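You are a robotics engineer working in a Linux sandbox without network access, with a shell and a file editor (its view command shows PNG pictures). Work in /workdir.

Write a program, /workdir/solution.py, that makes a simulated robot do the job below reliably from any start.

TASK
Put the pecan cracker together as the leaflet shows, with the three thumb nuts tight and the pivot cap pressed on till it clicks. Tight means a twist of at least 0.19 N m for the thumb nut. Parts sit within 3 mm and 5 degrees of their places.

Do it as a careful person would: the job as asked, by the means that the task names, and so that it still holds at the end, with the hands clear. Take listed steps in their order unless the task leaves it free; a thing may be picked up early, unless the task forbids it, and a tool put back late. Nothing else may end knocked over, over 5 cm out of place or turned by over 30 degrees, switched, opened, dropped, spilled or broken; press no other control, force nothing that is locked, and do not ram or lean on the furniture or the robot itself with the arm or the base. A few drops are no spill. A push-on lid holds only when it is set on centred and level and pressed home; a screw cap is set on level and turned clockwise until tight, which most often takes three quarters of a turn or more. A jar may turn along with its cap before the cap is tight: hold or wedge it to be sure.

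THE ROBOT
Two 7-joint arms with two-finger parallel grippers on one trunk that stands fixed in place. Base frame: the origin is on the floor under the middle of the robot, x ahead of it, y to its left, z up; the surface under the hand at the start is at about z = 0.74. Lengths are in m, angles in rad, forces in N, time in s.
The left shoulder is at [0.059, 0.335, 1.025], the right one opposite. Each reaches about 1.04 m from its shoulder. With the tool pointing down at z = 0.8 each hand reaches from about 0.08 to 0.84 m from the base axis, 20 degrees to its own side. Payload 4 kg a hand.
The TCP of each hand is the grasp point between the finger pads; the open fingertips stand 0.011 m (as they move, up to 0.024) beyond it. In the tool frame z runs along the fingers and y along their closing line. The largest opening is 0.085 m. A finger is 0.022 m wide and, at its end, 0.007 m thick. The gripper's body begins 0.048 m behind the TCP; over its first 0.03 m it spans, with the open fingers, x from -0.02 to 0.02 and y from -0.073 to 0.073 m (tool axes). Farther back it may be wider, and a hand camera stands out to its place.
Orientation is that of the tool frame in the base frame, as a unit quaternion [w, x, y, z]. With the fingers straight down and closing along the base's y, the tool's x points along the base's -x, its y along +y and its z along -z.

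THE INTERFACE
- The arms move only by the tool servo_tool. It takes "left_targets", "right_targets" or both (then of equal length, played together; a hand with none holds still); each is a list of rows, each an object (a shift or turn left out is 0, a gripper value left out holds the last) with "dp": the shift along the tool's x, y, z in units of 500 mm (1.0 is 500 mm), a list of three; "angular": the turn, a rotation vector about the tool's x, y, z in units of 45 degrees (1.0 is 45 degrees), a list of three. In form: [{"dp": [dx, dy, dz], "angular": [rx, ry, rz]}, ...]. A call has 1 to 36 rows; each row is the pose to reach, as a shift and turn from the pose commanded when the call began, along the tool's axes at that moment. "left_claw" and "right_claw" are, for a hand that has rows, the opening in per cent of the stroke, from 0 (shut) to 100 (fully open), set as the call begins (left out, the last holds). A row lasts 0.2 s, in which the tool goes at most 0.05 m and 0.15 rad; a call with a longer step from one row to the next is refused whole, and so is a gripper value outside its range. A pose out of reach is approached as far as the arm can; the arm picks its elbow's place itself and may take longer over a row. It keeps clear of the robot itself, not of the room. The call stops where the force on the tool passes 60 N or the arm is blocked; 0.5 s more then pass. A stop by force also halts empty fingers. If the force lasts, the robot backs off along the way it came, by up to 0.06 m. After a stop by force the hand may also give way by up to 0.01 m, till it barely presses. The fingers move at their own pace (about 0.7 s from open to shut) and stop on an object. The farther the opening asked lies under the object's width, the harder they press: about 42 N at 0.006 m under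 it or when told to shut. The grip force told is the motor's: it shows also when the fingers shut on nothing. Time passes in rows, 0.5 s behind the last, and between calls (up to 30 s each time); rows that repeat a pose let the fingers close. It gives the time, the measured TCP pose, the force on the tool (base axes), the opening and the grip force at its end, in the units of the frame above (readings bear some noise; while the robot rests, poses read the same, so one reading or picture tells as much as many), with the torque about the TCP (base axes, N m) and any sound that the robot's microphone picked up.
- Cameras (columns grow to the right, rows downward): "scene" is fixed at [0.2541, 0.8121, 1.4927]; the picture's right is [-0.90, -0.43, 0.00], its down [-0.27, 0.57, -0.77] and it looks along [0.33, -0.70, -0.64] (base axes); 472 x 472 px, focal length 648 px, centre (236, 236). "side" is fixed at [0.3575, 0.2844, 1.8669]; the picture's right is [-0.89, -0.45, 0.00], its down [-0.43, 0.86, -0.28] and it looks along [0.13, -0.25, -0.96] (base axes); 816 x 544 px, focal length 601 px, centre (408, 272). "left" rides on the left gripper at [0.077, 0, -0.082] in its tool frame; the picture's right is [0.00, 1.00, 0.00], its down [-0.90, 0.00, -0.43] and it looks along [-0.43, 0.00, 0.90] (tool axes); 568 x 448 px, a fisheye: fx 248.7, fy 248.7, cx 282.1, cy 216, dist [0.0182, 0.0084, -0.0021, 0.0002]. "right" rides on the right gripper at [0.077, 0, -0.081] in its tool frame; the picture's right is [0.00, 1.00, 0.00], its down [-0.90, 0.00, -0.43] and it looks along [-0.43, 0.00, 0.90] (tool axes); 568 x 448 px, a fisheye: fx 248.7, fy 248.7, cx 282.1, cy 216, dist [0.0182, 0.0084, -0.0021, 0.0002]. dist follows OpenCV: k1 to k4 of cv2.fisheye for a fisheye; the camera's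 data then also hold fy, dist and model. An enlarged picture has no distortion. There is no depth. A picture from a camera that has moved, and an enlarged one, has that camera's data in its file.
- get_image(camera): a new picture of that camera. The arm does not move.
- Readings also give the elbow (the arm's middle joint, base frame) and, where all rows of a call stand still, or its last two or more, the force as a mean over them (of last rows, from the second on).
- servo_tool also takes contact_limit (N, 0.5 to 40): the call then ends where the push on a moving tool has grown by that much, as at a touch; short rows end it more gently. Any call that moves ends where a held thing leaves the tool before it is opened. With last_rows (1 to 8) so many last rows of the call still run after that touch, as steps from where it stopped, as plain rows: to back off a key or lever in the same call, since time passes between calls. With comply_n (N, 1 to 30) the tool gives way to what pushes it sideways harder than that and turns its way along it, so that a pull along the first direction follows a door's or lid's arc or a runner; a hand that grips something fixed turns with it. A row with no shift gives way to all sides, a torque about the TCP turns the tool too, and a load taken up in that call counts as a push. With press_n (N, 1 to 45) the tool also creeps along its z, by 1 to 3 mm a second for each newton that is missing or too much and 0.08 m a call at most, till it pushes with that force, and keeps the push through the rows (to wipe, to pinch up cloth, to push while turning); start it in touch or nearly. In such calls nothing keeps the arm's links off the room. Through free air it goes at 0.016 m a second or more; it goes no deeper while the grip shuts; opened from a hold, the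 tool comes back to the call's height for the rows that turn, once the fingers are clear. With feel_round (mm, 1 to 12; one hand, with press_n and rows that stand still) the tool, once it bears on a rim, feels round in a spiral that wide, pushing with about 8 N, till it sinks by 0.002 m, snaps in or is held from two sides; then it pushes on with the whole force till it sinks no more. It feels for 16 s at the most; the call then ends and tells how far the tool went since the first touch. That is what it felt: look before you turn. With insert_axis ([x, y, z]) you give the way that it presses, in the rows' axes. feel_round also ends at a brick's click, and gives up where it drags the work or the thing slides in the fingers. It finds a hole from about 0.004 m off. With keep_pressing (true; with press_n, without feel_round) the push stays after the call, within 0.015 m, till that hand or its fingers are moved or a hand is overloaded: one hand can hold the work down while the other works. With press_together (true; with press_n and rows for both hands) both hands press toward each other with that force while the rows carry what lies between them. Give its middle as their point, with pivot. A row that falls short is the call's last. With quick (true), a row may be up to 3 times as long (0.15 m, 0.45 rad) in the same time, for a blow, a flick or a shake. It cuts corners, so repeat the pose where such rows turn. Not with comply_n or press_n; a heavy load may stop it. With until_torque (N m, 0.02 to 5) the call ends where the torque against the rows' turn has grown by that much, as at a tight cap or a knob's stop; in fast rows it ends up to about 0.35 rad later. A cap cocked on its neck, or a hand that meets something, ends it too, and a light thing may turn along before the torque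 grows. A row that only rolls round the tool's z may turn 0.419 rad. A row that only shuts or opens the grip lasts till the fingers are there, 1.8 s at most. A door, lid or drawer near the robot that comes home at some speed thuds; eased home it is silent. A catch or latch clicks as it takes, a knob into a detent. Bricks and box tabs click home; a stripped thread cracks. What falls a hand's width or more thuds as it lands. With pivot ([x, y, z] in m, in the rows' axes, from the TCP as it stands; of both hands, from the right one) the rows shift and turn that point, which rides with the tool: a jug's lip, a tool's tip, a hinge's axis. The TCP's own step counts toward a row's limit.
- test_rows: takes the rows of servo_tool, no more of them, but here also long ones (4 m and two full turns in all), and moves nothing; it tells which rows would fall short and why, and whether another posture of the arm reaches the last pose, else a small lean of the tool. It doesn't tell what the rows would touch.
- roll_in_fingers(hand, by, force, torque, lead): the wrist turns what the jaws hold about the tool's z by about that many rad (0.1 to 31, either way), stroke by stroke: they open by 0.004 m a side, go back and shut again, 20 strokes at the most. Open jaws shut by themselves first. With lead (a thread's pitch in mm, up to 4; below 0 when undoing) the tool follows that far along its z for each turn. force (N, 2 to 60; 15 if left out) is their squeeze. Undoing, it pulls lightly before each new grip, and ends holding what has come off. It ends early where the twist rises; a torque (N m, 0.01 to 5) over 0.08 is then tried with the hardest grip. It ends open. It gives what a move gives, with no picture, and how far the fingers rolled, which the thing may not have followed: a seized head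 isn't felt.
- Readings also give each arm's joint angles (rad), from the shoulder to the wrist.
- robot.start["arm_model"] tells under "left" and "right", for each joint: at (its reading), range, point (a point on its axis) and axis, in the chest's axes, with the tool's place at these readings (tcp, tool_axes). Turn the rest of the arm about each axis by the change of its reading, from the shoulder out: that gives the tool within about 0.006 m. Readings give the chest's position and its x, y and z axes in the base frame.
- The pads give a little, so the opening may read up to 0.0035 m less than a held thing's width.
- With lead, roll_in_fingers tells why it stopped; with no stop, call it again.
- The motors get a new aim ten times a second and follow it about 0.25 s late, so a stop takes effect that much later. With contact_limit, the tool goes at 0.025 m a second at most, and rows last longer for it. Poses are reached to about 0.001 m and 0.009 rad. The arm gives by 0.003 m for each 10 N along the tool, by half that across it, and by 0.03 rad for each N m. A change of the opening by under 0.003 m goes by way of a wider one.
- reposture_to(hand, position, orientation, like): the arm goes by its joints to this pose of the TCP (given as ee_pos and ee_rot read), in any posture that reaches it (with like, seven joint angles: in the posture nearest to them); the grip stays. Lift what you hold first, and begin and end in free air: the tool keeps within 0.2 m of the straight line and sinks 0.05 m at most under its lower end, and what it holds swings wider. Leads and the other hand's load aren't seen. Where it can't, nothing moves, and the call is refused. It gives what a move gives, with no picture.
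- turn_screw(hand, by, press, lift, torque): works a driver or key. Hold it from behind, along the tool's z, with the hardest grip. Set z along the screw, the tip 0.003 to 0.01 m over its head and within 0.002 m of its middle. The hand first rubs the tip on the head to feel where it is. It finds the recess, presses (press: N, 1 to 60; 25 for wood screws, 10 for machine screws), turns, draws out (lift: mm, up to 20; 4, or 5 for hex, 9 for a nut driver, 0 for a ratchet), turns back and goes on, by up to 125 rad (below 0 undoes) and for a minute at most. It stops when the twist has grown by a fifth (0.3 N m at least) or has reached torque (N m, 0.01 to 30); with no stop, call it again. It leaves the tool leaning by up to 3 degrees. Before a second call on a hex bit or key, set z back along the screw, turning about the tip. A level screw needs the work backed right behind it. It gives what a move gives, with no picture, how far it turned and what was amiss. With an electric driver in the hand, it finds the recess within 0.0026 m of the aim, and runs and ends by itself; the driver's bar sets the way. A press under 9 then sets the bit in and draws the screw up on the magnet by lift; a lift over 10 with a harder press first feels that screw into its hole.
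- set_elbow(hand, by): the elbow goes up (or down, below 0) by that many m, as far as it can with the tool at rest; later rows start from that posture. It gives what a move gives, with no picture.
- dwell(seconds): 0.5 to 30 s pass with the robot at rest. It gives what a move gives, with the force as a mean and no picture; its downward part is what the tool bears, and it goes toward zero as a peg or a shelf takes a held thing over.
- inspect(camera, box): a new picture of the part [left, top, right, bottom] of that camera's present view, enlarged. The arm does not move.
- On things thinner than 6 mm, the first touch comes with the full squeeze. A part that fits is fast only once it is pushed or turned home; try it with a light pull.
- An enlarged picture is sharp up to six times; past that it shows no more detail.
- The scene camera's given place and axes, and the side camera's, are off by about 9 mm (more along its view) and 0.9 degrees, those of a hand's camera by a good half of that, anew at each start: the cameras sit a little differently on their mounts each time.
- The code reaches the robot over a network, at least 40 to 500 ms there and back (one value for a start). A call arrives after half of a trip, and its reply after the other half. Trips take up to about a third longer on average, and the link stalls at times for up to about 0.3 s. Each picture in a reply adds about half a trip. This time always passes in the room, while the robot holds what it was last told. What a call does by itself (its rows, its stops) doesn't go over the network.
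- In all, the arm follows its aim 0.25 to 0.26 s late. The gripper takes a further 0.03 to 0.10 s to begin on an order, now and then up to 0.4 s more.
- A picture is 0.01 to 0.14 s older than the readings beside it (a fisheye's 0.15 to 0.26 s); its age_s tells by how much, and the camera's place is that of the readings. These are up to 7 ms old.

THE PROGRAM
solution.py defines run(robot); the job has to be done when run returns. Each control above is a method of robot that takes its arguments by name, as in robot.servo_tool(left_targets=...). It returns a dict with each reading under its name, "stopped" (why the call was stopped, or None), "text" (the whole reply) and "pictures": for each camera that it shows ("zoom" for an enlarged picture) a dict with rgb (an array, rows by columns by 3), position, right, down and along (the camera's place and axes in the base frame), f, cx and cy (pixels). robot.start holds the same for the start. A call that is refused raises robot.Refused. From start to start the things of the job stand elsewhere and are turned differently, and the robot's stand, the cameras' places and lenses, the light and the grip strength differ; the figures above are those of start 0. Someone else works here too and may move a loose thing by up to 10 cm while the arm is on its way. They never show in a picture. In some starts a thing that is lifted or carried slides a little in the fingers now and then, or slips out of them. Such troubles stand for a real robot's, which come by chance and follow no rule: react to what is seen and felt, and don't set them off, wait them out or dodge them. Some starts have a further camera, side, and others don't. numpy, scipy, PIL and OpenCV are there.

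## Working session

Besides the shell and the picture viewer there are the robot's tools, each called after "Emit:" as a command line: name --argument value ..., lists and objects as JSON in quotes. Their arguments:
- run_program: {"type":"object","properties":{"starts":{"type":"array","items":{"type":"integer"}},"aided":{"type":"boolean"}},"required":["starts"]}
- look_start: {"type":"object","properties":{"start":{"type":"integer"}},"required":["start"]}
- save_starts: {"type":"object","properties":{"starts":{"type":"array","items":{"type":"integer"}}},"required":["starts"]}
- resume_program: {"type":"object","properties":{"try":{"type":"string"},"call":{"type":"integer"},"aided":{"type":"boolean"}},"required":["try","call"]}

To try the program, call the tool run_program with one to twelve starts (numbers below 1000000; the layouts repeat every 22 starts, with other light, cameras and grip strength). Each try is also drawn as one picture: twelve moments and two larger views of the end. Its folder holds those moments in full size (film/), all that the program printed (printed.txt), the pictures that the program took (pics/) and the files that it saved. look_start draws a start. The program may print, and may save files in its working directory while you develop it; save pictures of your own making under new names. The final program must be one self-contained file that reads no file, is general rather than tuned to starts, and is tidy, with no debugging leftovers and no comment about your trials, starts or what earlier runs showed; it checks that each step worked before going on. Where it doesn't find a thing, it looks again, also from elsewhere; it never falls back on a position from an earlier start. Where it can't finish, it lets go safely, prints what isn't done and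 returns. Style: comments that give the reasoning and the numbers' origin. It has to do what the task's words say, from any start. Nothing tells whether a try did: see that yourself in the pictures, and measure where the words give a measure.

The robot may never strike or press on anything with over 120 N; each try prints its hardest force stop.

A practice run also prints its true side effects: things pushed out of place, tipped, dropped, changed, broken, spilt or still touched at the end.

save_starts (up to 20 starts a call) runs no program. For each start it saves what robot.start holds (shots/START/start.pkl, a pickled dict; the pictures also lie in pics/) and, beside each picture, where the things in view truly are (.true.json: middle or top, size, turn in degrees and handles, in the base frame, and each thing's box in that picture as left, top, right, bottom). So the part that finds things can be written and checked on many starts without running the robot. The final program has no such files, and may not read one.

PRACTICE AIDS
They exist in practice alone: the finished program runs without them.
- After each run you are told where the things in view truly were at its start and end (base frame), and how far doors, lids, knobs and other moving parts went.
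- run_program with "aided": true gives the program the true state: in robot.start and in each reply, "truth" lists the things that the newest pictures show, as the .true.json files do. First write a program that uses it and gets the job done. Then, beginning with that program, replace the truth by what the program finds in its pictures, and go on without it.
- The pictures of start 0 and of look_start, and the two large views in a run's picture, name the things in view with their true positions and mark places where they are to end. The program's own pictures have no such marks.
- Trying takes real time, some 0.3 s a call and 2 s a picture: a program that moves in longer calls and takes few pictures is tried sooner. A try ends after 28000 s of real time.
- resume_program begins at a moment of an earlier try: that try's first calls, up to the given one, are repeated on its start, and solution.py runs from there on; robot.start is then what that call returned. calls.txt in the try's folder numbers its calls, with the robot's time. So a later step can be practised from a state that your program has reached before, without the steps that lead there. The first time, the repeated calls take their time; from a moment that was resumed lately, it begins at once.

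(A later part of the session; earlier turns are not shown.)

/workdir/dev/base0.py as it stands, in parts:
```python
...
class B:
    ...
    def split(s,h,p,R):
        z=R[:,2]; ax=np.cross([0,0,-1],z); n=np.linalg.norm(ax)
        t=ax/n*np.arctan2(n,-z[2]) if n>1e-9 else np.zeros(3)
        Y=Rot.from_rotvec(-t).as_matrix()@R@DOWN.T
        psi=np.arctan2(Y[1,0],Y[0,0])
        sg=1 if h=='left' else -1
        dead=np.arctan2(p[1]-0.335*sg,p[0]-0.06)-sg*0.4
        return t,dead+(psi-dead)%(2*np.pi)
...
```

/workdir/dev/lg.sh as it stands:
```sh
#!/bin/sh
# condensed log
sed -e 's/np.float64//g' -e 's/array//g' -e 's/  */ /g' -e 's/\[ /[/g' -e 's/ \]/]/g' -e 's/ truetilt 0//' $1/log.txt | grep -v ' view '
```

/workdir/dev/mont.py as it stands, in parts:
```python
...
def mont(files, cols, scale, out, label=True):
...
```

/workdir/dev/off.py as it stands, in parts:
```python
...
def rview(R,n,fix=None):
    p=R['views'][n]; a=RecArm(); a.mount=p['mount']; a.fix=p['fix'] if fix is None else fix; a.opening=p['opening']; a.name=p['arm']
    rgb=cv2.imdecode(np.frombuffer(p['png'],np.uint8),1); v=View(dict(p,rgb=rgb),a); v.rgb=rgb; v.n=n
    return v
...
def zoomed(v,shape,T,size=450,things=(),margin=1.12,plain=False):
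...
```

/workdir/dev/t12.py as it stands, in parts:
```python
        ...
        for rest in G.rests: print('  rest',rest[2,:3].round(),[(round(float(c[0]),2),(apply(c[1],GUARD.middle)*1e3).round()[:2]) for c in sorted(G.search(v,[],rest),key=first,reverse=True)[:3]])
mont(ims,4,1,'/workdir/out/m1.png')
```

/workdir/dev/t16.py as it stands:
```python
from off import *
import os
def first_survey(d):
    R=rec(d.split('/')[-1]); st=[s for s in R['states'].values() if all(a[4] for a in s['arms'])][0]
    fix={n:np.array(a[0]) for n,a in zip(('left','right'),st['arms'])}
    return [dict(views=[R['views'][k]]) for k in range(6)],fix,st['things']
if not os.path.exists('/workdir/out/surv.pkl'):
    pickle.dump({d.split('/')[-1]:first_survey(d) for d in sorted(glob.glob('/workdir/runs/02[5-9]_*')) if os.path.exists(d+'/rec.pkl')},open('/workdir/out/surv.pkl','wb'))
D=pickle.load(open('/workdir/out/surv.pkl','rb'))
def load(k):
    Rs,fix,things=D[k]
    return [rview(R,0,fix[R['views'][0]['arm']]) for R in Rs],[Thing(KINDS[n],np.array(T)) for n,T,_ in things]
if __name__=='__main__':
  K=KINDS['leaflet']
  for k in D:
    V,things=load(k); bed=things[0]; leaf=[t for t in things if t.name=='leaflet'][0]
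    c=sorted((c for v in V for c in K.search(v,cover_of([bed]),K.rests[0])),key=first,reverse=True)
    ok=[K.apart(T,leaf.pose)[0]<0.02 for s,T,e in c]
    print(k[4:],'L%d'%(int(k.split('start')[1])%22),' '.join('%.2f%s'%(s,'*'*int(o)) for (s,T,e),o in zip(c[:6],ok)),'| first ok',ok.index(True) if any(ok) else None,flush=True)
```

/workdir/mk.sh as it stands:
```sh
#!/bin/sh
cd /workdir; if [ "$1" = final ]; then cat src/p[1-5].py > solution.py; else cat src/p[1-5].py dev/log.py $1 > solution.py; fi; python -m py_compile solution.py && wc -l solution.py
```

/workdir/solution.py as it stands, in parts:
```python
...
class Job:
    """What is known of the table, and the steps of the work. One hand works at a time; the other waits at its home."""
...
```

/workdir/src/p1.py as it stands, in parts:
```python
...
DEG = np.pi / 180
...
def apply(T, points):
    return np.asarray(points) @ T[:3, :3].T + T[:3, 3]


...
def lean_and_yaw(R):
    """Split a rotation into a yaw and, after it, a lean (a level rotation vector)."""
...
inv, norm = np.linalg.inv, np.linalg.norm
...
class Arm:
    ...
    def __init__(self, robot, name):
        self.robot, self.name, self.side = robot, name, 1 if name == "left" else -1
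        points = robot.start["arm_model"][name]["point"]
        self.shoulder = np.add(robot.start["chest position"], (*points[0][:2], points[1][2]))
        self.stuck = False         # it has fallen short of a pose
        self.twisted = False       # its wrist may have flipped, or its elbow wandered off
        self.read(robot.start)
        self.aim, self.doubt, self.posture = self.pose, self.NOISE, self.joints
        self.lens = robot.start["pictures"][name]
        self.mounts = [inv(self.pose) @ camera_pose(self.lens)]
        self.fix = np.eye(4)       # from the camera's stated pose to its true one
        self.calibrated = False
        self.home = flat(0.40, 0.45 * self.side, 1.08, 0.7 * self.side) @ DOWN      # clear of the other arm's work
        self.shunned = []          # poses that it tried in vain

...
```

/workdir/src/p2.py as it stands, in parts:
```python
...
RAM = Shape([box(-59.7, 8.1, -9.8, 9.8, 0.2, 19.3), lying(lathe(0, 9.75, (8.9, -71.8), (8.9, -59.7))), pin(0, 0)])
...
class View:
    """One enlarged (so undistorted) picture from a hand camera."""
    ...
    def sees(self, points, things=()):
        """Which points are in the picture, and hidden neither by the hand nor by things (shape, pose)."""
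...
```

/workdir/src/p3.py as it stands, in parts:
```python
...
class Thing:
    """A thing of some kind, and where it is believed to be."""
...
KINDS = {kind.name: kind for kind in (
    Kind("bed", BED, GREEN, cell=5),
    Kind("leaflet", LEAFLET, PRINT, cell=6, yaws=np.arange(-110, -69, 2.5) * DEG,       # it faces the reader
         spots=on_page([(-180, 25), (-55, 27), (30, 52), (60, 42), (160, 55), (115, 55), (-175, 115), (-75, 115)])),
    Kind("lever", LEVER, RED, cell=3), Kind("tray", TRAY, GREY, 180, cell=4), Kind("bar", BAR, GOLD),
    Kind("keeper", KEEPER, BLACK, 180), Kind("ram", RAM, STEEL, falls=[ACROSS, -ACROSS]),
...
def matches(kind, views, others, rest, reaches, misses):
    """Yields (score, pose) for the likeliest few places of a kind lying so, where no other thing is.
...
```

Emit:
run_program --starts '[400,401,402,403,404,405,406,407,408,409,410]'

```text
start 400: the program ran to its end; ended at 1096 s after 388 calls; force stops 0; side effects: none; picture: runs/030_start400/film.png
truly, at the start (base frame, m): cracker bed middle [0.66, 0.02, 0.769], turned -90.0 degrees; anvil block middle [0.488, 0.23, 0.753], turned -27.0 degrees; ram middle [0.668, 0.298, 0.76], turned 70.0 degrees; keeper plate middle [0.897, 0.319, 0.745], turned 74.0 degrees; cracker lever middle [0.728, -0.227, 0.76], turned -92.0 degrees; connecting bar middle [0.444, -0.26, 0.745], turned 107.0 degrees; shell guard middle [0.425, 0.124, 0.76], turned 84.0 degrees; thumb nut middle [0.763, -0.022, 0.747], turned -41.0 degrees; thumb nut middle [0.555, -0.025, 0.747], turned 49.0 degrees; thumb nut middle [0.586, -0.465, 0.747], turned -5.0 degrees; pivot cap middle [0.647, -0.315, 0.748], turned -78.0 degrees; parts tray middle [0.55, -0.29, 0.745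], turned -90.0 degrees
truly, at the end (base frame, m): cracker bed middle [0.66, 0.02, 0.769], turned -90.0 degrees; anvil block middle [0.671, 0.127, 0.767], turned -90.0 degrees; ram middle [0.672, 0.027, 0.774], turned -90.0 degrees; keeper plate middle [0.671, 0.029, 0.78], turned -90.0 degrees; cracker lever middle [0.654, -0.136, 0.774], turned -91.0 degrees; connecting bar middle [0.671, -0.035, 0.779], turned -90.0 degrees; shell guard middle [0.672, 0.079, 0.774], turned -90.0 degrees; thumb nut middle [0.672, 0.133, 0.787], turned 6.0 degrees; thumb nut middle [0.7, 0.03, 0.792], turned -81.0 degrees; thumb nut middle [0.644, 0.03, 0.792], turned 163.0 degrees; pivot cap middle [0.642, -0.064, 0.783], turned 95.0 degrees; parts tray middle [0.55, -0.29, 0.745], turned -90.0 degrees
The cracker is assembled.

start 401: the program ran to its end; ended at 1400 s after 465 calls; force stops 0; side effects: none; picture: runs/030_start401/film.png
truly, at the start (base frame, m): cracker bed middle [0.656, 0.026, 0.769], turned -89.0 degrees; anvil block middle [0.538, 0.273, 0.753], turned -173.0 degrees; ram middle [0.441, 0.157, 0.76], turned 91.0 degrees; keeper plate middle [0.706, 0.239, 0.745], turned -62.0 degrees; cracker lever middle [0.783, -0.362, 0.76], turned -9.0 degrees; connecting bar middle [0.711, -0.165, 0.745], turned -21.0 degrees; shell guard middle [0.885, 0.334, 0.76], turned 103.0 degrees; thumb nut middle [0.506, -0.019, 0.747], turned -16.0 degrees; thumb nut middle [0.542, -0.375, 0.747], turned -130.0 degrees; thumb nut middle [0.402, -0.204, 0.751], turned -133.0 degrees; pivot cap middle [0.441, -0.013, 0.748], turned 142.0 degrees; parts tray middle [0.425, -0.198, 0.745], turned -85.0 degrees
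truly, at the end (base frame, m): cracker bed middle [0.656, 0.026, 0.769], turned -89.0 degrees; anvil block middle [0.666, 0.134, 0.767], turned -89.0 degrees; ram middle [0.668, 0.036, 0.774], turned -89.0 degrees; keeper plate middle [0.668, 0.037, 0.78], turned -89.0 degrees; cracker lever middle [0.653, -0.129, 0.774], turned -89.0 degrees; connecting bar middle [0.669, -0.027, 0.779], turned -90.0 degrees; shell guard middle [0.667, 0.087, 0.774], turned 91.0 degrees; thumb nut middle [0.667, 0.139, 0.787], turned 14.0 degrees; thumb nut middle [0.64, 0.036, 0.792], turned 154.0 degrees; thumb nut middle [0.696, 0.037, 0.792], turned -89.0 degrees; pivot cap middle [0.639, -0.058, 0.783], turned -84.0 degrees; parts tray middle [0.425, -0.198, 0.745], turned -85.0 degrees
Trouble: the fingers didn't close on the nut.
Trouble: the nut slipped out of the fingers.
Trouble: the guard slipped out of the fingers.
Trouble: the guard slipped out of the fingers.
The cracker is assembled.

start 402: the program ran to its end; ended at 1420 s after 448 calls; force stops 0; side effects: none; picture: runs/030_start402/film.png
truly, at the start (base frame, m): cracker bed middle [0.629, -0.004, 0.769], turned 10.0 degrees; anvil block middle [0.515, 0.276, 0.753], turned -2.0 degrees; ram middle [0.574, 0.143, 0.76], turned 44.0 degrees; keeper plate middle [0.627, 0.4, 0.745], turned 149.0 degrees; cracker lever middle [0.744, -0.341, 0.76], turned -118.0 degrees; connecting bar middle [0.581, -0.485, 0.745], turned -55.0 degrees; shell guard middle [0.68, 0.211, 0.76], turned 151.0 degrees; thumb nut middle [0.564, -0.301, 0.751], turned -29.0 degrees; thumb nut middle [0.751, -0.191, 0.747], turned -88.0 degrees; thumb nut middle [0.437, -0.295, 0.747], turned -41.0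 degrees; pivot cap middle [0.34, -0.137, 0.748], turned 71.0 degrees; parts tray middle [0.555, -0.241, 0.745], turned -84.0 degrees
truly, at the end (base frame, m): cracker bed middle [0.6, -0.005, 0.769], turned 20.0 degrees; anvil block middle [0.496, -0.031, 0.767], turned 20.0 degrees; ram middle [0.588, 0.004, 0.774], turned 20.0 degrees; keeper plate middle [0.586, 0.003, 0.78], turned -160.0 degrees; cracker lever middle [0.748, 0.045, 0.774], turned 21.0 degrees; connecting bar middle [0.646, 0.025, 0.779], turned 20.0 degrees; shell guard middle [0.541, -0.015, 0.774], turned 20.0 degrees; thumb nut middle [0.49, -0.033, 0.787], turned 125.0 degrees; thumb nut middle [0.577, 0.029, 0.792], turned -28.0 degrees; thumb nut middle [0.597, -0.023, 0.792], turned 69.0 degrees; pivot cap middle [0.685, 0.007, 0.783], turned -31.0 degrees; parts tray middle [0.555, -0.241, 0.745], turned -84.0 degrees
Trouble: the fingers didn't close on the anvil.
Trouble: the ram slipped out of the fingers.
Trouble: the nut slipped out of the fingers.
The cracker is assembled.

start 403: the program ran to its end; ended at 1276 s after 443 calls; force stops 0; side effects: none; picture: runs/030_start403/film.png
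truly, at the start (base frame, m): cracker bed middle [0.668, 0.083, 0.769], turned 9.0 degrees; anvil block middle [0.551, 0.265, 0.753], turned -139.0 degrees; ram middle [0.456, 0.276, 0.76], turned -142.0 degrees; keeper plate middle [0.842, 0.373, 0.745], turned 134.0 degrees; cracker lever middle [0.791, -0.161, 0.76], turned -90.0 degrees; connecting bar middle [0.415, 0.069, 0.745], turned -101.0 degrees; shell guard middle [0.749, 0.291, 0.76], turned 15.0 degrees; thumb nut middle [0.482, 0.09, 0.747], turned -16.0 degrees; thumb nut middle [0.659, -0.196, 0.747], turned -97.0 degrees; thumb nut middle [0.688, -0.275, 0.747], turned 33.0 degrees; pivot cap middle [0.649, -0.115, 0.748], turned 147.0 degrees; parts tray middle [0.55, -0.19, 0.745], turned -90.0 degrees
truly, at the end (base frame, m): cracker bed middle [0.626, 0.079, 0.769], turned 24.0 degrees; anvil block middle [0.523, 0.047, 0.767], turned 24.0 degrees; ram middle [0.614, 0.088, 0.774], turned 25.0 degrees; keeper plate middle [0.612, 0.086, 0.78], turned 24.0 degrees; cracker lever middle [0.77, 0.138, 0.774], turned 24.0 degrees; connecting bar middle [0.671, 0.113, 0.779], turned 22.0 degrees; shell guard middle [0.567, 0.066, 0.774], turned -156.0 degrees; thumb nut middle [0.517, 0.045, 0.787], turned 85.0 degrees; thumb nut middle [0.6, 0.112, 0.792], turned 61.0 degrees; thumb nut middle [0.623, 0.061, 0.792], turned -168.0 degrees; pivot cap middle [0.71, 0.097, 0.783], turned 173.0 degrees
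Trouble: the fingers didn't close on the keeper.
The cracker is assembled.

start 404: the program ran to its end; ended at 1277 s after 480 calls; force stops 0; side effects: none; picture: runs/030_start404/film.png
truly, at the start (base frame, m): cracker bed middle [0.495, -0.074, 0.769], turned 16.0 degrees; anvil block middle [0.726, 0.244, 0.753], turned -109.0 degrees; ram middle [0.566, 0.281, 0.76], turned -104.0 degrees; keeper plate middle [0.735, 0.051, 0.745], turned 66.0 degrees; cracker lever middle [0.785, -0.465, 0.76], turned -109.0 degrees; connecting bar middle [0.445, -0.44, 0.745], turned 94.0 degrees; shell guard middle [0.738, -0.047, 0.76], turned 110.0 degrees; thumb nut middle [0.589, -0.225, 0.747], turned -132.0 degrees; thumb nut middle [0.698, -0.249, 0.747], turned -61.0 degrees; thumb nut middle [0.62, -0.296, 0.749], turned 83.0 degrees; pivot cap middle [0.468, -0.244, 0.748], turned -44.0 degrees; parts tray middle [0.577, -0.366, 0.745], turned -76.0 degrees
truly, at the end (base frame, m): cracker bed middle [0.495, -0.074, 0.769], turned 16.0 degrees; anvil block middle [0.389, -0.092, 0.767], turned 16.0 degrees; ram middle [0.484, -0.065, 0.774], turned 16.0 degrees; keeper plate middle [0.482, -0.065, 0.78], turned 16.0 degrees; cracker lever middle [0.646, -0.037, 0.774], turned 16.0 degrees; connecting bar middle [0.544, -0.049, 0.779], turned 16.0 degrees; shell guard middle [0.434, -0.079, 0.774], turned -164.0 degrees; thumb nut middle [0.383, -0.093, 0.787], turned -42.0 degrees; thumb nut middle [0.49, -0.092, 0.792], turned -169.0 degrees; thumb nut middle [0.474, -0.038, 0.792], turned 55.0 degrees; pivot cap middle [0.581, -0.068, 0.783], turned -128.0 degrees; parts tray middle [0.575, -0.368, 0.745], turned -75.0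 degrees
The cracker is assembled.

start 405: the program ran to its end; ended at 1262 s after 409 calls; force stops 0; side effects: none; picture: runs/030_start405/film.png
truly, at the start (base frame, m): cracker bed middle [0.532, 0.185, 0.769], turned 0.0 degrees; anvil block middle [0.644, 0.318, 0.753], turned 141.0 degrees; ram middle [0.749, 0.108, 0.76], turned 77.0 degrees; keeper plate middle [0.84, 0.398, 0.745], turned 176.0 degrees; cracker lever middle [0.764, -0.083, 0.76], turned -72.0 degrees; connecting bar middle [0.655, 0.022, 0.745], turned 109.0 degrees; shell guard middle [0.492, 0.348, 0.76], turned 102.0 degrees; thumb nut middle [0.729, -0.22, 0.747], turned 73.0 degrees; thumb nut middle [0.665, -0.09, 0.747], turned 138.0 degrees; thumb nut middle [0.409, -0.185, 0.747], turned 153.0 degrees; pivot cap middle [0.665, -0.29, 0.748], turned -30.0 degrees; parts tray middle [0.55, -0.19, 0.745], turned -90.0 degrees
truly, at the end (base frame, m): cracker bed middle [0.532, 0.185, 0.769], turned 0.0 degrees; anvil block middle [0.426, 0.196, 0.767], turned 1.0 degrees; ram middle [0.524, 0.197, 0.774], turned 1.0 degrees; keeper plate middle [0.522, 0.197, 0.78], turned -180.0 degrees; cracker lever middle [0.688, 0.181, 0.774], turned 1.0 degrees; connecting bar middle [0.586, 0.197, 0.779], turned 0.0 degrees; shell guard middle [0.472, 0.197, 0.774], turned -180.0 degrees; thumb nut middle [0.522, 0.169, 0.792], turned 85.0 degrees; thumb nut middle [0.419, 0.196, 0.787], turned -100.0 degrees; thumb nut middle [0.522, 0.225, 0.792], turned -47.0 degrees; pivot cap middle [0.616, 0.167, 0.783], turned 150.0 degrees
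Trouble: neither hand can get at the ram.
Trouble: the keeper slipped out of the fingers.
The cracker is assembled.

start 406: the program ran to its end; ended at 1112 s after 359 calls; force stops 0; side effects: none; picture: runs/030_start406/film.png
truly, at the start (base frame, m): cracker bed middle [0.656, 0.129, 0.769], turned -88.0 degrees; anvil block middle [0.701, 0.537, 0.753], turned -44.0 degrees; ram middle [0.486, 0.131, 0.76], turned 63.0 degrees; keeper plate middle [0.923, 0.367, 0.745], turned 146.0 degrees; cracker lever middle [0.734, -0.189, 0.76], turned 1.0 degrees; connecting bar middle [0.389, -0.206, 0.745], turned 92.0 degrees; shell guard middle [0.777, 0.117, 0.76], turned -52.0 degrees; thumb nut middle [0.698, -0.104, 0.747], turned -12.0 degrees; thumb nut middle [0.545, 0.018, 0.747], turned 4.0 degrees; thumb nut middle [0.568, -0.219, 0.751], turned -174.0 degrees; pivot cap middle [0.423, 0.011, 0.748], turned -88.0 degrees; parts tray middle [0.559, -0.216, 0.745], turned -97.0 degrees
truly, at the end (base frame, m): cracker bed middle [0.656, 0.129, 0.769], turned -88.0 degrees; anvil block middle [0.664, 0.235, 0.767], turned -88.0 degrees; ram middle [0.668, 0.136, 0.774], turned -87.0 degrees; keeper plate middle [0.667, 0.138, 0.78], turned 92.0 degrees; cracker lever middle [0.656, -0.027, 0.774], turned -88.0 degrees; connecting bar middle [0.67, 0.074, 0.779], turned -88.0 degrees; shell guard middle [0.666, 0.189, 0.774], turned 92.0 degrees; thumb nut middle [0.695, 0.14, 0.792], turned -80.0 degrees; thumb nut middle [0.663, 0.242, 0.787], turned 90.0 degrees; thumb nut middle [0.639, 0.138, 0.792], turned -127.0 degrees; pivot cap middle [0.641, 0.044, 0.783], turned 25.0 degrees; parts tray middle [0.559, -0.216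, 0.745], turned -97.0 degrees
The cracker is assembled.

start 407: the program ran to its end; ended at 1176 s after 376 calls; force stops 0; side effects: none; picture: runs/030_start407/film.png
truly, at the start (base frame, m): cracker bed middle [0.66, 0.02, 0.769], turned -90.0 degrees; anvil block middle [0.465, 0.104, 0.753], turned -100.0 degrees; ram middle [0.68, 0.263, 0.76], turned 82.0 degrees; keeper plate middle [0.781, 0.132, 0.745], turned 92.0 degrees; cracker lever middle [0.785, -0.315, 0.76], turned -94.0 degrees; connecting bar middle [0.773, -0.177, 0.745], turned -132.0 degrees; shell guard middle [0.55, 0.144, 0.76], turned 28.0 degrees; thumb nut middle [0.505, -0.064, 0.747], turned -19.0 degrees; thumb nut middle [0.708, -0.292, 0.747], turned 62.0 degrees; thumb nut middle [0.643, -0.339, 0.747], turned -175.0 degrees; pivot cap middle [0.451, -0.119, 0.748], turned 83.0 degrees; parts tray middle [0.55, -0.29, 0.745], turned -90.0 degrees
truly, at the end (base frame, m): cracker bed middle [0.66, 0.02, 0.769], turned -90.0 degrees; anvil block middle [0.673, 0.127, 0.767], turned -90.0 degrees; ram middle [0.673, 0.027, 0.774], turned -90.0 degrees; keeper plate middle [0.673, 0.029, 0.78], turned -90.0 degrees; cracker lever middle [0.654, -0.135, 0.774], turned -90.0 degrees; connecting bar middle [0.672, -0.034, 0.779], turned -91.0 degrees; shell guard middle [0.673, 0.08, 0.774], turned -90.0 degrees; thumb nut middle [0.672, 0.133, 0.787], turned -136.0 degrees; thumb nut middle [0.7, 0.03, 0.792], turned -167.0 degrees; thumb nut middle [0.644, 0.03, 0.792], turned 11.0 degrees; pivot cap middle [0.642, -0.064, 0.783], turned -46.0 degrees; parts tray middle [0.55, -0.29, 0.745], turned -90.0 degrees
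Trouble: the fingers didn't close on the nut.
The cracker is assembled.

start 408: the program ran to its end; ended at 1126 s after 348 calls; force stops 0; side effects: none; picture: runs/030_start408/film.png
truly, at the start (base frame, m): cracker bed middle [0.539, 0.159, 0.769], turned 180.0 degrees; anvil block middle [0.768, 0.324, 0.753], turned -1.0 degrees; ram middle [0.639, 0.3, 0.76], turned -96.0 degrees; keeper plate middle [0.758, 0.137, 0.745], turned 104.0 degrees; cracker lever middle [0.721, -0.103, 0.76], turned -32.0 degrees; connecting bar middle [0.492, -0.039, 0.745], turned -147.0 degrees; shell guard middle [0.581, 0.05, 0.76], turned -172.0 degrees; thumb nut middle [0.836, -0.39, 0.747], turned 135.0 degrees; thumb nut middle [0.472, -0.138, 0.747], turned -39.0 degrees; thumb nut middle [0.571, -0.143, 0.747], turned -19.0 degrees; pivot cap middle [0.779, -0.308, 0.748], turned -24.0 degrees; parts tray middle [0.6, -0.29, 0.745], turned -90.0 degrees
truly, at the end (base frame, m): cracker bed middle [0.539, 0.16, 0.769], turned 180.0 degrees; anvil block middle [0.645, 0.147, 0.767], turned 180.0 degrees; ram middle [0.547, 0.148, 0.774], turned 179.0 degrees; keeper plate middle [0.549, 0.148, 0.78], turned 0.0 degrees; cracker lever middle [0.384, 0.165, 0.774], turned -180.0 degrees; connecting bar middle [0.485, 0.149, 0.779], turned -180.0 degrees; shell guard middle [0.598, 0.147, 0.774], turned 180.0 degrees; thumb nut middle [0.549, 0.176, 0.792], turned 147.0 degrees; thumb nut middle [0.549, 0.12, 0.792], turned 164.0 degrees; thumb nut middle [0.652, 0.147, 0.787], turned -159.0 degrees; pivot cap middle [0.455, 0.178, 0.783], turned 78.0 degrees; parts tray middle [0.6, -0.29, 0.745], turned -90.0 degrees
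The cracker is assembled.

start 409: the program ran to its end; ended at 1135 s after 369 calls; force stops 0; side effects: none; picture: runs/030_start409/film.png
truly, at the start (base frame, m): cracker bed middle [0.502, 0.176, 0.769], turned -9.0 degrees; anvil block middle [0.534, -0.044, 0.753], turned 9.0 degrees; ram middle [0.664, 0.398, 0.76], turned -124.0 degrees; keeper plate middle [0.882, 0.335, 0.745], turned -100.0 degrees; cracker lever middle [0.917, -0.346, 0.76], turned -91.0 degrees; connecting bar middle [0.658, -0.122, 0.745], turned 135.0 degrees; shell guard middle [0.756, 0.204, 0.76], turned -5.0 degrees; thumb nut middle [0.436, -0.23, 0.751], turned 30.0 degrees; thumb nut middle [0.746, -0.455, 0.747], turned -74.0 degrees; thumb nut middle [0.688, -0.334, 0.747], turned -141.0 degrees; pivot cap middle [0.491, -0.245, 0.752], turned -26.0 degrees; parts tray middle [0.452, -0.192, 0.745], turned -70.0 degrees
truly, at the end (base frame, m): cracker bed middle [0.502, 0.176, 0.769], turned -9.0 degrees; anvil block middle [0.398, 0.205, 0.767], turned -9.0 degrees; ram middle [0.496, 0.188, 0.774], turned -9.0 degrees; keeper plate middle [0.494, 0.188, 0.78], turned 171.0 degrees; cracker lever middle [0.655, 0.145, 0.774], turned -10.0 degrees; connecting bar middle [0.558, 0.178, 0.779], turned -10.0 degrees; shell guard middle [0.444, 0.197, 0.774], turned -9.0 degrees; thumb nut middle [0.392, 0.206, 0.787], turned 39.0 degrees; thumb nut middle [0.489, 0.162, 0.792], turned -21.0 degrees; thumb nut middle [0.498, 0.217, 0.792], turned 129.0 degrees; pivot cap middle [0.582, 0.144, 0.783], turned -14.0 degrees; parts tray middle [0.452, -0.192, 0.745], turned -70.0 degrees
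Trouble: the fingers didn't close on the keeper.
The cracker is assembled.

start 410: the program ran to its end; ended at 1228 s after 389 calls; force stops 0; side effects: none; picture: runs/030_start410/film.png
truly, at the start (base frame, m): cracker bed middle [0.565, 0.075, 0.769], turned -177.0 degrees; anvil block middle [0.565, 0.512, 0.753], turned -158.0 degrees; ram middle [0.755, 0.098, 0.76], turned -67.0 degrees; keeper plate middle [0.869, 0.44, 0.745], turned 176.0 degrees; cracker lever middle [0.757, -0.195, 0.76], turned -80.0 degrees; connecting bar middle [0.654, -0.155, 0.745], turned -85.0 degrees; shell guard middle [0.704, 0.233, 0.76], turned 23.0 degrees; thumb nut middle [0.619, 0.273, 0.747], turned 3.0 degrees; thumb nut middle [0.635, 0.209, 0.747], turned 4.0 degrees; thumb nut middle [0.371, 0.049, 0.747], turned -46.0 degrees; pivot cap middle [0.436, -0.199, 0.752], turned 83.0 degrees; parts tray middle [0.469, -0.162, 0.745], turned -87.0 degrees
truly, at the end (base frame, m): cracker bed middle [0.566, 0.075, 0.769], turned -177.0 degrees; anvil block middle [0.673, 0.068, 0.767], turned -177.0 degrees; ram middle [0.574, 0.063, 0.774], turned -177.0 degrees; keeper plate middle [0.577, 0.062, 0.78], turned -177.0 degrees; cracker lever middle [0.41, 0.07, 0.774], turned -177.0 degrees; connecting bar middle [0.513, 0.059, 0.779], turned -176.0 degrees; shell guard middle [0.626, 0.066, 0.774], turned 3.0 degrees; thumb nut middle [0.575, 0.091, 0.792], turned 121.0 degrees; thumb nut middle [0.679, 0.069, 0.787], turned 168.0 degrees; thumb nut middle [0.578, 0.035, 0.792], turned 55.0 degrees; pivot cap middle [0.481, 0.088, 0.783], turned 125.0 degrees; parts tray middle [0.469, -0.162, 0.745], turned -87.0 degrees
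Trouble: neither hand can get at the ram.
The cracker is assembled.
```

```bash
cd /workdir; cat > dev/chk.py <<'EOF'
# lines: start  then x y z yaw (mm, deg) of bed anvil ram keeper lever bar guard nut nut nut cap
import sys,numpy as np,itertools
P=dict(anvil=(-107,12,767,360),ram=(-8,12,774,360),keeper=(-10,12,780,180),lever=(155.5,-5,774,360),bar=(54,12,779,360),guard=(-60,12,774,180),cap=(84,-18,783,0))
N=np.array([(-113,12,787),(-10,40,792),(-10,-16,792)])
for l in sys.stdin:
    w=l.replace(';',' ').split()
    if not w: continue
    a=np.array(w[1:],float).reshape(11,4); bed=a[0]
    def loc(y):
        c,s=np.cos(np.radians(y)),np.sin(np.radians(y)); d=a[:,:2]-bed[:2]
        return np.c_[d@[c,s],d@[-s,c],a[:,2]]
    def nuts(L): return min((np.linalg.norm(L[7:10][list(p)]-N,axis=1) for p in itertools.permutations(range(3))),key=sum)
    y=min(bed[3]+np.linspace(-.5,.5,21),key=lambda y:(nuts(loc(y))**2).sum()+np.linalg.norm(loc(y)[10]-P['cap'][:3])**2); L=loc(y)
    o=[]
    for i,k in zip((1,2,3,4,5,6,10),P):
        p=P[k]; t=abs((a[i,3]-y+p[3]/2)%p[3]-p[3]/2) if p[3] else 0
        o.append((k,np.linalg.norm(L[i]-p[:3]),t))
    o.append(('nuts',nuts(L).max(),0)); d=max(o,key=lambda x:x[1]); t=max(o,key=lambda x:x[2])
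    print(w[0],'OK ' if d[1]<3 and t[2]<5 else 'BAD','worst %s %.1f mm, %s %.1f deg |'%(d[0],d[1],t[0],t[2]),' '.join('%s %.1f'%(k[:3],e) for k,e,_ in o))
EOF
python dev/chk.py <<'EOF'
400 660 20 769 -90; 671 127 767 -90; 672 27 774 -90; 671 29 780 -90; 654 -136 774 -91; 671 -35 779 -90; 672 79 774 -90; 672 133 787 0; 700 30 792 0; 644 30 792 0; 642 -64 783 0
401 656 26 769 -89; 666 134 767 -89; 668 36 774 -89; 668 37 780 -89; 653 -129 774 -89; 669 -27 779 -90; 667 87 774 91; 667 139 787 0; 640 36 792 0; 696 37 792 0; 639 -58 783 0
402 600 -5 769 20; 496 -31 767 20; 588 4 774 20; 586 3 780 -160; 748 45 774 21; 646 25 779 20; 541 -15 774 20; 490 -33 787 0; 577 29 792 0; 597 -23 792 0; 685 7 783 0
403 626 79 769 24; 523 47 767 24; 614 88 774 25; 612 86 780 24; 770 138 774 24; 671 113 779 22; 567 66 774 -156; 517 45 787 0; 600 112 792 0; 623 61 792 0; 710 97 783 0
404 495 -74 769 16; 389 -92 767 16; 484 -65 774 16; 482 -65 780 16; 646 -37 774 16; 544 -49 779 16; 434 -79 774 -164; 383 -93 787 0; 490 -92 792 0; 474 -38 792 0; 581 -68 783 0
405 532 185 769 0; 426 196 767 1; 524 197 774 1; 522 197 780 -180; 688 181 774 1; 586 197 779 0; 472 197 774 -180; 522 169 792 0; 419 196 787 0; 522 225 792 0; 616 167 783 0
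406 656 129 769 -88; 664 235 767 -88; 668 136 774 -87; 667 138 780 92; 656 -27 774 -88; 670 74 779 -88; 666 189 774 92; 695 140 792 0; 663 242 787 0; 639 138 792 0; 641 44 783 0
407 660 20 769 -90; 673 127 767 -90; 673 27 774 -90; 673 29 780 -90; 654 -135 774 -90; 672 -34 779 -91; 673 80 774 -90; 672 133 787 0; 700 30 792 0; 644 30 792 0; 642 -64 783 0
408 539 160 769 180; 645 147 767 180; 547 148 774 179; 549 148 780 0; 384 165 774 -180; 485 149 779 -180; 598 147 774 180; 549 176 792 0; 549 120 792 0; 652 147 787 0; 455 178 783 0
409 502 176 769 -9; 398 205 767 -9; 496 188 774 -9; 494 188 780 171; 655 145 774 -10; 558 178 779 -10; 444 197 774 -9; 392 206 787 0; 489 162 792 0; 498 217 792 0; 582 144 783 0
410 566 75 769 -177; 673 68 767 -177; 574 63 774 -177; 577 62 780 -177; 410 70 774 -177; 513 59 779 -176; 626 66 774 3; 575 91 792 0; 679 69 787 0; 578 35 792 0; 481 88 783 0
EOF
head -12 runs/030_start405/calls.txt | cut -c1-250; cat runs/030_start405/printed.txt
```

```text
400 OK  worst bar 1.4 mm, lever 1.0 deg | anv 1.0 ram 1.0 kee 1.4 lev 1.1 bar 1.4 gua 1.0 cap 0.0 nut 0.0
401 OK  worst ram 1.9 mm, bar 0.6 deg | anv 1.2 ram 1.9 kee 0.9 lev 0.7 bar 1.0 gua 1.0 cap 0.2 nut 0.6
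402 OK  worst guard 1.5 mm, lever 0.7 deg | anv 0.5 ram 0.6 kee 0.5 lev 0.9 bar 0.5 gua 1.5 cap 0.3 nut 1.0
403 OK  worst bar 1.4 mm, bar 1.7 deg | anv 0.2 ram 1.2 kee 0.0 lev 1.1 bar 1.4 gua 0.8 cap 0.7 nut 0.9
404 OK  worst bar 1.3 mm, anvil 0.2 deg | anv 0.4 ram 0.4 kee 0.2 lev 0.7 bar 1.3 gua 0.2 cap 0.5 nut 0.5
405 OK  worst anvil 1.1 mm, anvil 0.7 deg | anv 1.1 ram 0.1 kee 0.1 lev 0.5 bar 0.3 gua 0.3 cap 0.4 nut 0.4
406 OK  worst keeper 1.6 mm, ram 0.7 deg | anv 1.5 ram 1.5 kee 1.6 lev 1.4 bar 1.6 gua 0.6 cap 0.6 nut 0.8
407 OK  worst ram 1.4 mm, bar 1.0 deg | anv 1.0 ram 1.4 kee 1.4 lev 1.1 bar 0.0 gua 1.0 cap 0.0 nut 0.0
408 OK  worst guard 1.2 mm, ram 0.7 deg | anv 1.0 ram 0.1 kee 0.1 lev 0.9 bar 0.7 gua 1.2 cap 0.4 nut 0.4
409 OK  worst keeper 1.5 mm, lever 0.7 deg | anv 0.4 ram 1.1 kee 1.5 lev 0.9 bar 1.3 gua 1.0 cap 0.6 nut 0.6
410 OK  worst lever 1.6 mm, bar 0.9 deg | anv 0.9 ram 0.8 kee 1.6 lev 1.6 bar 1.1 gua 0.6 cap 0.5 nut 0.6
1 3.2 s servo_tool
2 6.5 s servo_tool
3 6.6 s inspect
4 9.6 s servo_tool
5 9.7 s inspect
6 13.1 s servo_tool
7 17.3 s servo_tool
8 17.4 s inspect
9 20.2 s servo_tool
10 20.3 s inspect
11 23.9 s servo_tool
12 24.0 s inspect
Trouble: neither hand can get at the ram.
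Trouble: the keeper slipped out of the fingers.
The cracker is assembled.
```

View /workdir/runs/030_start405/film.png

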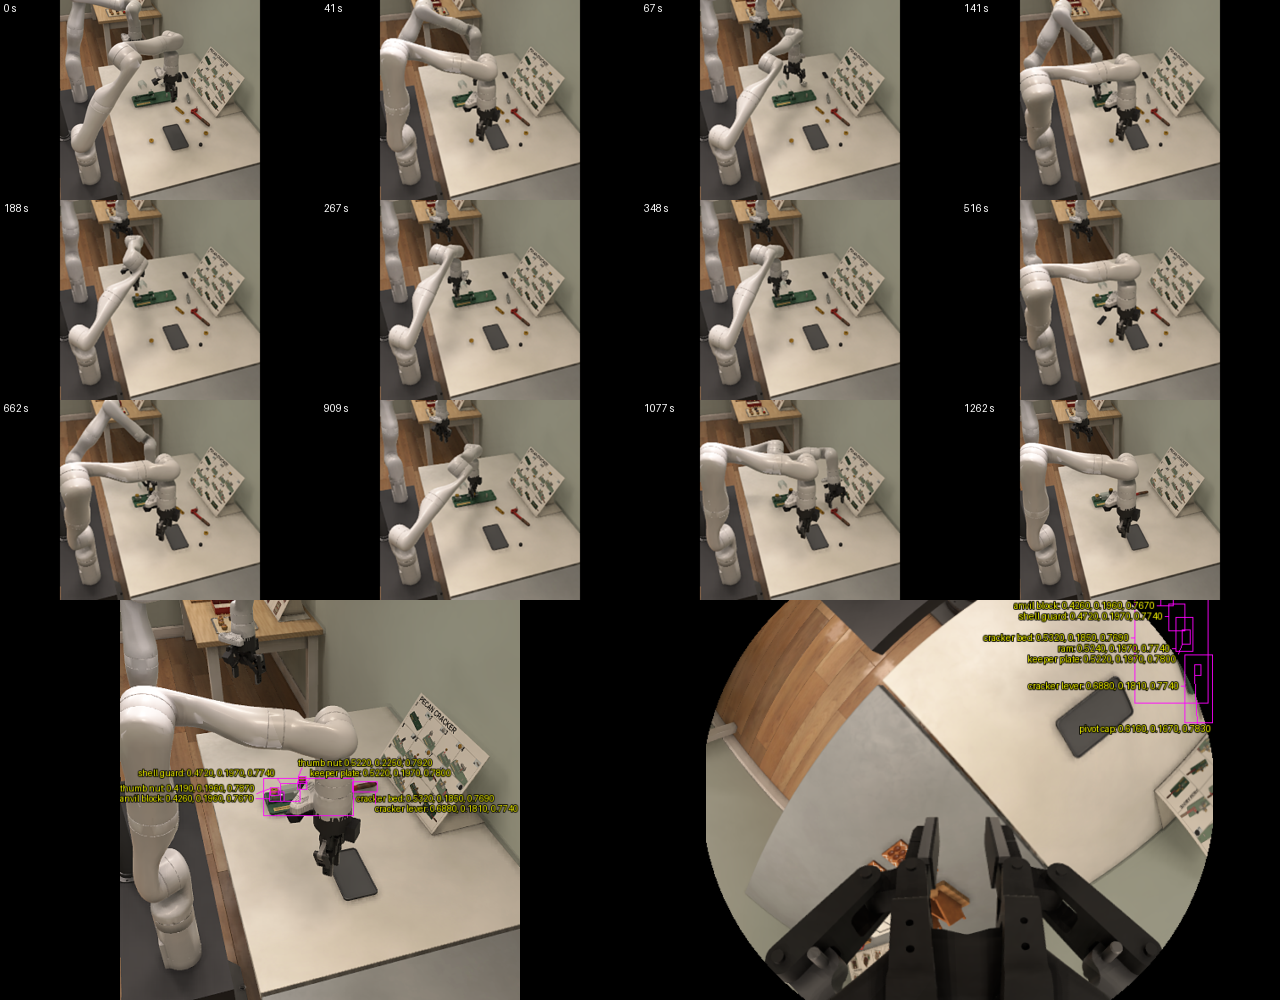

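```bash
cd /workdir; ./mk.sh; cat >> solution.py <<'EOF'
_m=Job.mount
def _m2(s,step):
    if step.name=='keeper': raise SystemError('enough')
    _m(s,step)
Job.mount=_m2
EOF
python dev/sum.py 026 | grep -E 'L9|L14'
```

```text
1615 solution.py
317(L9) |anv l0/0 i |nut r0/0 i i w04 w36 |ram l2/4> l0/0 i |kee l1/17> !!787[keeper slipped out of fingers] S ^ |kee l1/0 i i i i |nut l0/0 i w33 |nut r0/0 i w41 |lev l0/17> l0/0 !!1482[lever slipped out of fingers] S |lev l0/0 i |cap r0/8 i <snap> |bar l0/0 !!1696[bar slipped out of fingers] S |bar l0/0 i SHOVE i |gua l0/0 i END1880 G42
322(L14) |anv l0/0 i i |nut l0/0 i w28 |ram !!633[neither hand can get at ram] S |ram l0/12> l0/0 i |kee l1/22> l1/0 ^ i i i i |nut l0/0 i i w28 |nut l0/0 i w35 |lev r0/0 i |cap r1/0 i <snap> |bar r0/0 i SHOVE i |gua l0/0 i END1649 G40
```

Emit:
run_program --starts '[405,410]' --aided true

```text
start 405: the program ran to its end; ended at 759 s after 224 calls; force stops 0; side effects: none; picture: runs/031_start405/film.png
truly, at the start (base frame, m): cracker bed middle [0.532, 0.185, 0.769], turned 0.0 degrees; anvil block middle [0.644, 0.318, 0.753], turned 141.0 degrees; ram middle [0.749, 0.108, 0.76], turned 77.0 degrees; keeper plate middle [0.84, 0.398, 0.745], turned 176.0 degrees; cracker lever middle [0.764, -0.083, 0.76], turned -72.0 degrees; connecting bar middle [0.655, 0.022, 0.745], turned 109.0 degrees; shell guard middle [0.492, 0.348, 0.76], turned 102.0 degrees; thumb nut middle [0.729, -0.22, 0.747], turned 73.0 degrees; thumb nut middle [0.665, -0.09, 0.747], turned 138.0 degrees; thumb nut middle [0.409, -0.185, 0.747], turned 153.0 degrees; pivot cap middle [0.665, -0.29, 0.748], turned -30.0 degrees; parts tray middle [0.55, -0.19, 0.745], turned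 -90.0 degrees
truly, at the end (base frame, m): cracker bed middle [0.532, 0.185, 0.769], turned 0.0 degrees; anvil block middle [0.425, 0.197, 0.767], turned 0.0 degrees; ram middle [0.525, 0.197, 0.774], turned 0.0 degrees; keeper plate middle [0.84, 0.398, 0.745], turned 176.0 degrees; cracker lever middle [0.764, -0.083, 0.76], turned -72.0 degrees; connecting bar middle [0.655, 0.022, 0.745], turned 109.0 degrees; shell guard middle [0.492, 0.348, 0.76], turned 102.0 degrees; thumb nut middle [0.729, -0.22, 0.747], turned 73.0 degrees; thumb nut middle [0.419, 0.196, 0.787], turned -105.0 degrees; thumb nut middle [0.409, -0.185, 0.747], turned 153.0 degrees; pivot cap middle [0.665, -0.29, 0.748], turned -30.0 degrees; leaflet middle [0.936, 0.108, 0.873], turned -87.0 degrees; parts tray middle [0.55, -0.19, 0.745], turned -90.0 degrees
Trouble: the anvil slipped out of the fingers.
Trouble: the anvil slipped out of the fingers.
Trouble: the ram slipped out of the fingers.
aceback (most recent call last):
  File "solution.py", line 1613, in run
    try: _run(_Spy(robot)); _log('END')
         ~~~~^^^^^^^^^^^^^
  File "solution.py", line 1517, in run
    job.mount(steps[0])
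    ~~~~~~~~~^^^^^^^^^^
  File "solution.py", line 1618, in _m2
    if step.name=='keeper': raise SystemError('enough')
                            ^^^^^^^^^^^^^^^^^^^^^^^^^^^
SystemError: enough

start 410: the program ran to its end; ended at 551 s after 169 calls; force stops 0; side effects: none; picture: runs/031_start410/film.png
truly, at the start (base frame, m): cracker bed middle [0.565, 0.075, 0.769], turned -177.0 degrees; anvil block middle [0.565, 0.512, 0.753], turned -158.0 degrees; ram middle [0.755, 0.098, 0.76], turned -67.0 degrees; keeper plate middle [0.869, 0.44, 0.745], turned 176.0 degrees; cracker lever middle [0.757, -0.195, 0.76], turned -80.0 degrees; connecting bar middle [0.654, -0.155, 0.745], turned -85.0 degrees; shell guard middle [0.704, 0.233, 0.76], turned 23.0 degrees; thumb nut middle [0.619, 0.273, 0.747], turned 3.0 degrees; thumb nut middle [0.635, 0.209, 0.747], turned 4.0 degrees; thumb nut middle [0.371, 0.049, 0.747], turned -46.0 degrees; pivot cap middle [0.436, -0.199, 0.752], turned 83.0 degrees; parts tray middle [0.469, -0.162, 0.745], turned -87.0 degrees
truly, at the end (base frame, m): cracker bed middle [0.565, 0.075, 0.769], turned -177.0 degrees; anvil block middle [0.673, 0.068, 0.767], turned -177.0 degrees; ram middle [0.575, 0.063, 0.774], turned -177.0 degrees; keeper plate middle [0.869, 0.44, 0.745], turned 176.0 degrees; cracker lever middle [0.757, -0.195, 0.76], turned -80.0 degrees; connecting bar middle [0.654, -0.155, 0.745], turned -85.0 degrees; shell guard middle [0.704, 0.233, 0.76], turned 23.0 degrees; thumb nut middle [0.619, 0.273, 0.747], turned 3.0 degrees; thumb nut middle [0.679, 0.069, 0.787], turned -157.0 degrees; thumb nut middle [0.371, 0.049, 0.747], turned -46.0 degrees; pivot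 cap middle [0.436, -0.199, 0.752], turned 83.0 degrees; parts tray middle [0.469, -0.162, 0.745], turned -87.0 degrees; leaflet middle [0.909, 0.141, 0.873], turned -88.0 degrees
Trouble: the fingers didn't close on the anvil.
aceback (most recent call last):
  File "solution.py", line 1613, in run
    try: _run(_Spy(robot)); _log('END')
         ~~~~^^^^^^^^^^^^^
  File "solution.py", line 1517, in run
    job.mount(steps[0])
    ~~~~~~~~~^^^^^^^^^^
  File "solution.py", line 1618, in _m2
    if step.name=='keeper': raise SystemError('enough')
                            ^^^^^^^^^^^^^^^^^^^^^^^^^^^
SystemError: enough
```

```bash
cd /workdir; ./mk.sh final; cmp solution.py out/final_030.py && echo restored; for r in 031_start405 031_start410 026_start322 026_start317; do echo == $r; dev/lg.sh runs/$r | grep -E 'find ram|PLAN ram|see_loose ram|TROUBLE|find leaf' | head -12| cut -c1-170; done
```

```text
1524 solution.py
restored
== 031_start405
 85 find leaflet ('0.65', ([942.27, 106. , 871.73]), '-89') 
 113 find ram ('0.72', ([748.12, 108.32, 760.05]), '77') err [-0.7 0.13 -0.04] yaw -0
 175 TROUBLE the anvil slipped out of the fingers
 253 find ram ('0.74', ([748.26, 108.83, 760.11]), '77') err [-0.78 0.68 0.] yaw 0
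 376 TROUBLE the anvil slipped out of the fingers
 450 find ram ('0.81', ([748.89, 107.56, 759.95]), '77') err [-0.09 -0.59 -0.12] yaw -0
 901 PLAN ram left grip 2 tilt 4 cost 5.4 staged
 912 fit#38 see_loose ram v [36] q 0.91 seen 0.31 moved [0.98 0.82 -0.13] [-0.03 0.01 -0.34] lean 0.0 err [0.9 0.23 -0.25] yaw -0
 912 fit#39 see_loose ram v [36] q 0.65 seen 0.31 moved [0.25 1.06 -0.13] [-0.04 -0.02 -0.9] lean 0.0 err [-14.29 -61.57 -0.26] yaw 179
 922 TROUBLE the ram slipped out of the fingers
1014 find ram ('0.70', ([753. , 125.64, 760.04]), '65') err [10.12 15.38 -0.06] yaw -12
1022 PLAN ram left grip 0 tilt 17 cost 4.3 staged
== 031_start410
 88 find leaflet ('0.76', ([911.46, 140.86, 873.15]), '-88') 
 112 find ram ('0.77', ([755.1 , 97.14, 759.91]), '-67') err [0.16 -0.68 -0.16] yaw 0
 162 TROUBLE the fingers didn't close on the anvil
 232 find ram ('0.73', ([755.16, 96.79, 759.78]), '-67') err [0.23 -1.04 -0.29] yaw 0
 679 PLAN ram left grip 0 tilt 12 cost 3.1 staged
 684 fit#35 see_loose ram v [32] q 0.93 seen 0.30 moved [0.42 -0.06 0.07] [-0.01 0.01 -0.35] lean 0.0 err [0.66 -1.09 -0.22] yaw -0
 684 fit#36 see_loose ram v [32] q 0.65 seen 0.31 moved [1.38 -0.42 0.03] [-0.01 -0.01 -0.77] lean 0.0 err [-23.5 57.08 -0.25] yaw 179
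 718 PLAN ram left grip 0 tilt 0 cost 2.2 direct
 723 fit#38 see_loose ram v [34] q 0.90 seen 0.30 moved [1.59 -0.73 0.07] [-0. 0.05 0.] lean 0.0 err [1.57 -0.94 0.07] yaw -0
 723 fit#39 see_loose ram v [34] q 0.65 seen 0.32 moved [1.51 0.2 -0.] [0. 0. -1.] lean 0.0 err [-46.77 -41.58 -0.] yaw 179
== 026_start322
 118 find leaflet ('0.75', ([912.72, 141.2 , 872.62]), '-88') 
 214 find ram ('0.86', ([1061.7, 353.3, 760.1]), '2') err [326.01 286.11 0.] yaw 69
 633 TROUBLE neither hand can get at the ram
 699 find ram ('0.75', ([755.79, 97.88, 759.85]), '-67') err [0.88 0.06 -0.21] yaw 0
 707 PLAN ram left grip 0 tilt 12 cost 3.1 staged
 733 fit#23 see_loose ram v [27] q 0.86 seen 0.30 moved [0. 0.26 0.] [-0.02 -0.02 -0.27] lean 0.0 err [0.88 0.31 -0.21] yaw -0
 733 fit#24 see_loose ram v [27] q 0.60 seen 0.31 moved [1.36 -2.2 -0.05] [0.02 0. -0.09] lean 0.0 err [-22.92 56.38 -0.26] yaw -180
 761 PLAN ram left grip 0 tilt 0 cost 2.2 direct
 765 fit#26 see_loose ram v [29] q 0.81 seen 0.30 moved [1.14 0.49 -0.02] [0. 0.02 -0.07] lean 0.0 err [1.13 0.28 -0.02] yaw -0
 765 fit#27 see_loose ram v [29] q 0.59 seen 0.32 moved [1.56 1.11 0.02] [0.02 -0.04 -0.35] lean 0.0 err [-46.72 -40.67 0.02] yaw 179
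== 026_start317
 124 find leaflet ('0.66', ([943.22, 105.76, 872.21]), '-89') 
 251 find ram ('0.75', ([749.34, 107.23, 760.05]), '76') err [0.65 0. -0.05] yaw -1
 702 PLAN ram left grip 2 tilt 4 cost 5.4 staged
 711 fit#68 see_loose ram v [21] q 0.88 seen 0.31 moved [0.15 0.08 -0.11] [-0.02 -0.01 0.28] lean 0.0 err [0.8 0.08 -0.16] yaw -0
 711 fit#69 see_loose ram v [21] q 0.60 seen 0.29 moved [-0.04 -0.29 -0.14] [-0.04 -0.04 -0.31] lean 0.1 err [-14.39 -62.2 -0.19] yaw 179
 734 PLAN ram left grip 0 tilt 0 cost 2.2 direct
 740 fit#116 see_loose ram v [23] q 0.82 seen 0.31 moved [0.24 -2.09 -0.16] [0.05 -0.02 -0.19] lean 0.1 err [0.2 -1.26 -0.16] yaw -0
 740 fit#117 see_loose ram v [23] q 0.43 seen 0.30 moved [0.24 -1.32 -0.07] [0. 0.01 -0.32] lean 0.0 err [-44.18 -46.19 -0.07] yaw 180
 787 TROUBLE the keeper slipped out of the fingers
1482 TROUBLE the lever slipped out of the fingers
1696 TROUBLE the bar slipped out of the fingers
```

```bash
cd /workdir/dev; cat > t19.py <<'EOF'
from t16 import *
import json
def replay(un,lg):
    Rs,fix,things=first_survey('/workdir/runs/'+lg); W=[]
    for f,R in zip(sorted(glob.glob('/workdir/runs/%s/pics/*_zoom.png'%un))[:6],Rs):
        v=rview(R,0,fix[R['views'][0]['arm']]); j=json.load(open(f[:-3]+'json')); p=dict(R['views'][0]); p.update({k:j[k] for k in('position','right','down','along','f','cx','cy')})
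        w=View(dict(p,rgb=cv2.imread(f)[...,::-1]),v.arm); w.rgb=cv2.imread(f)[...,::-1]; W.append(w)
    return W,[Thing(KINDS[n],np.array(T)) for n,T,_ in things]
if __name__=='__main__':
  ims=[]
  for n in 405,410:
    W,things=replay('030_start%d'%n,'031_start%d'%n); others=[t for t in things if t.name in('bed','leaflet','lever','tray','bar','keeper')]
    M=list(matches(KINDS['ram'],W,others,KINDS['ram'].rests[0],[5,3,2,1.5],()))
    for s,T in M: print(n,'%.2f'%s,apply(T,RAM.middle)*1e3,'%.0f'%(lean_and_yaw(T)[1]/DEG))
    for s,T in sorted(M,key=first)[::-1][:2]:
        v=max(W,key=lambda v:v.sees(apply(T,RAM.points)).sum()); ims.append(zoomed(v,RAM,T,400,margin=3))
  mont(ims,4,1,'/workdir/out/m1.png')
EOF
OMP_NUM_THREADS=1 python t19.py
```

```text
405 0.76 [748.56 108.51 760.03] 77
405 0.25 [ 514.7  -247.44  764.03] -87
405 0.77 [748.57 108.51 760.03] 77
405 0.31 [ 241.6 -525.2  760.1] -90
405 0.24 [430.88 231.89 773.85] -174
410 0.00 [1043.12  353.35  760.1 ] -176
410 0.76 [755.14  97.03 759.99] -67
410 0.39 [1054.89 -102.44  760.1 ] 171
410 0.54 [751.1  107.71 760.08] -69
410 0.30 [ 241.22 -522.61  760.1 ] -90
```

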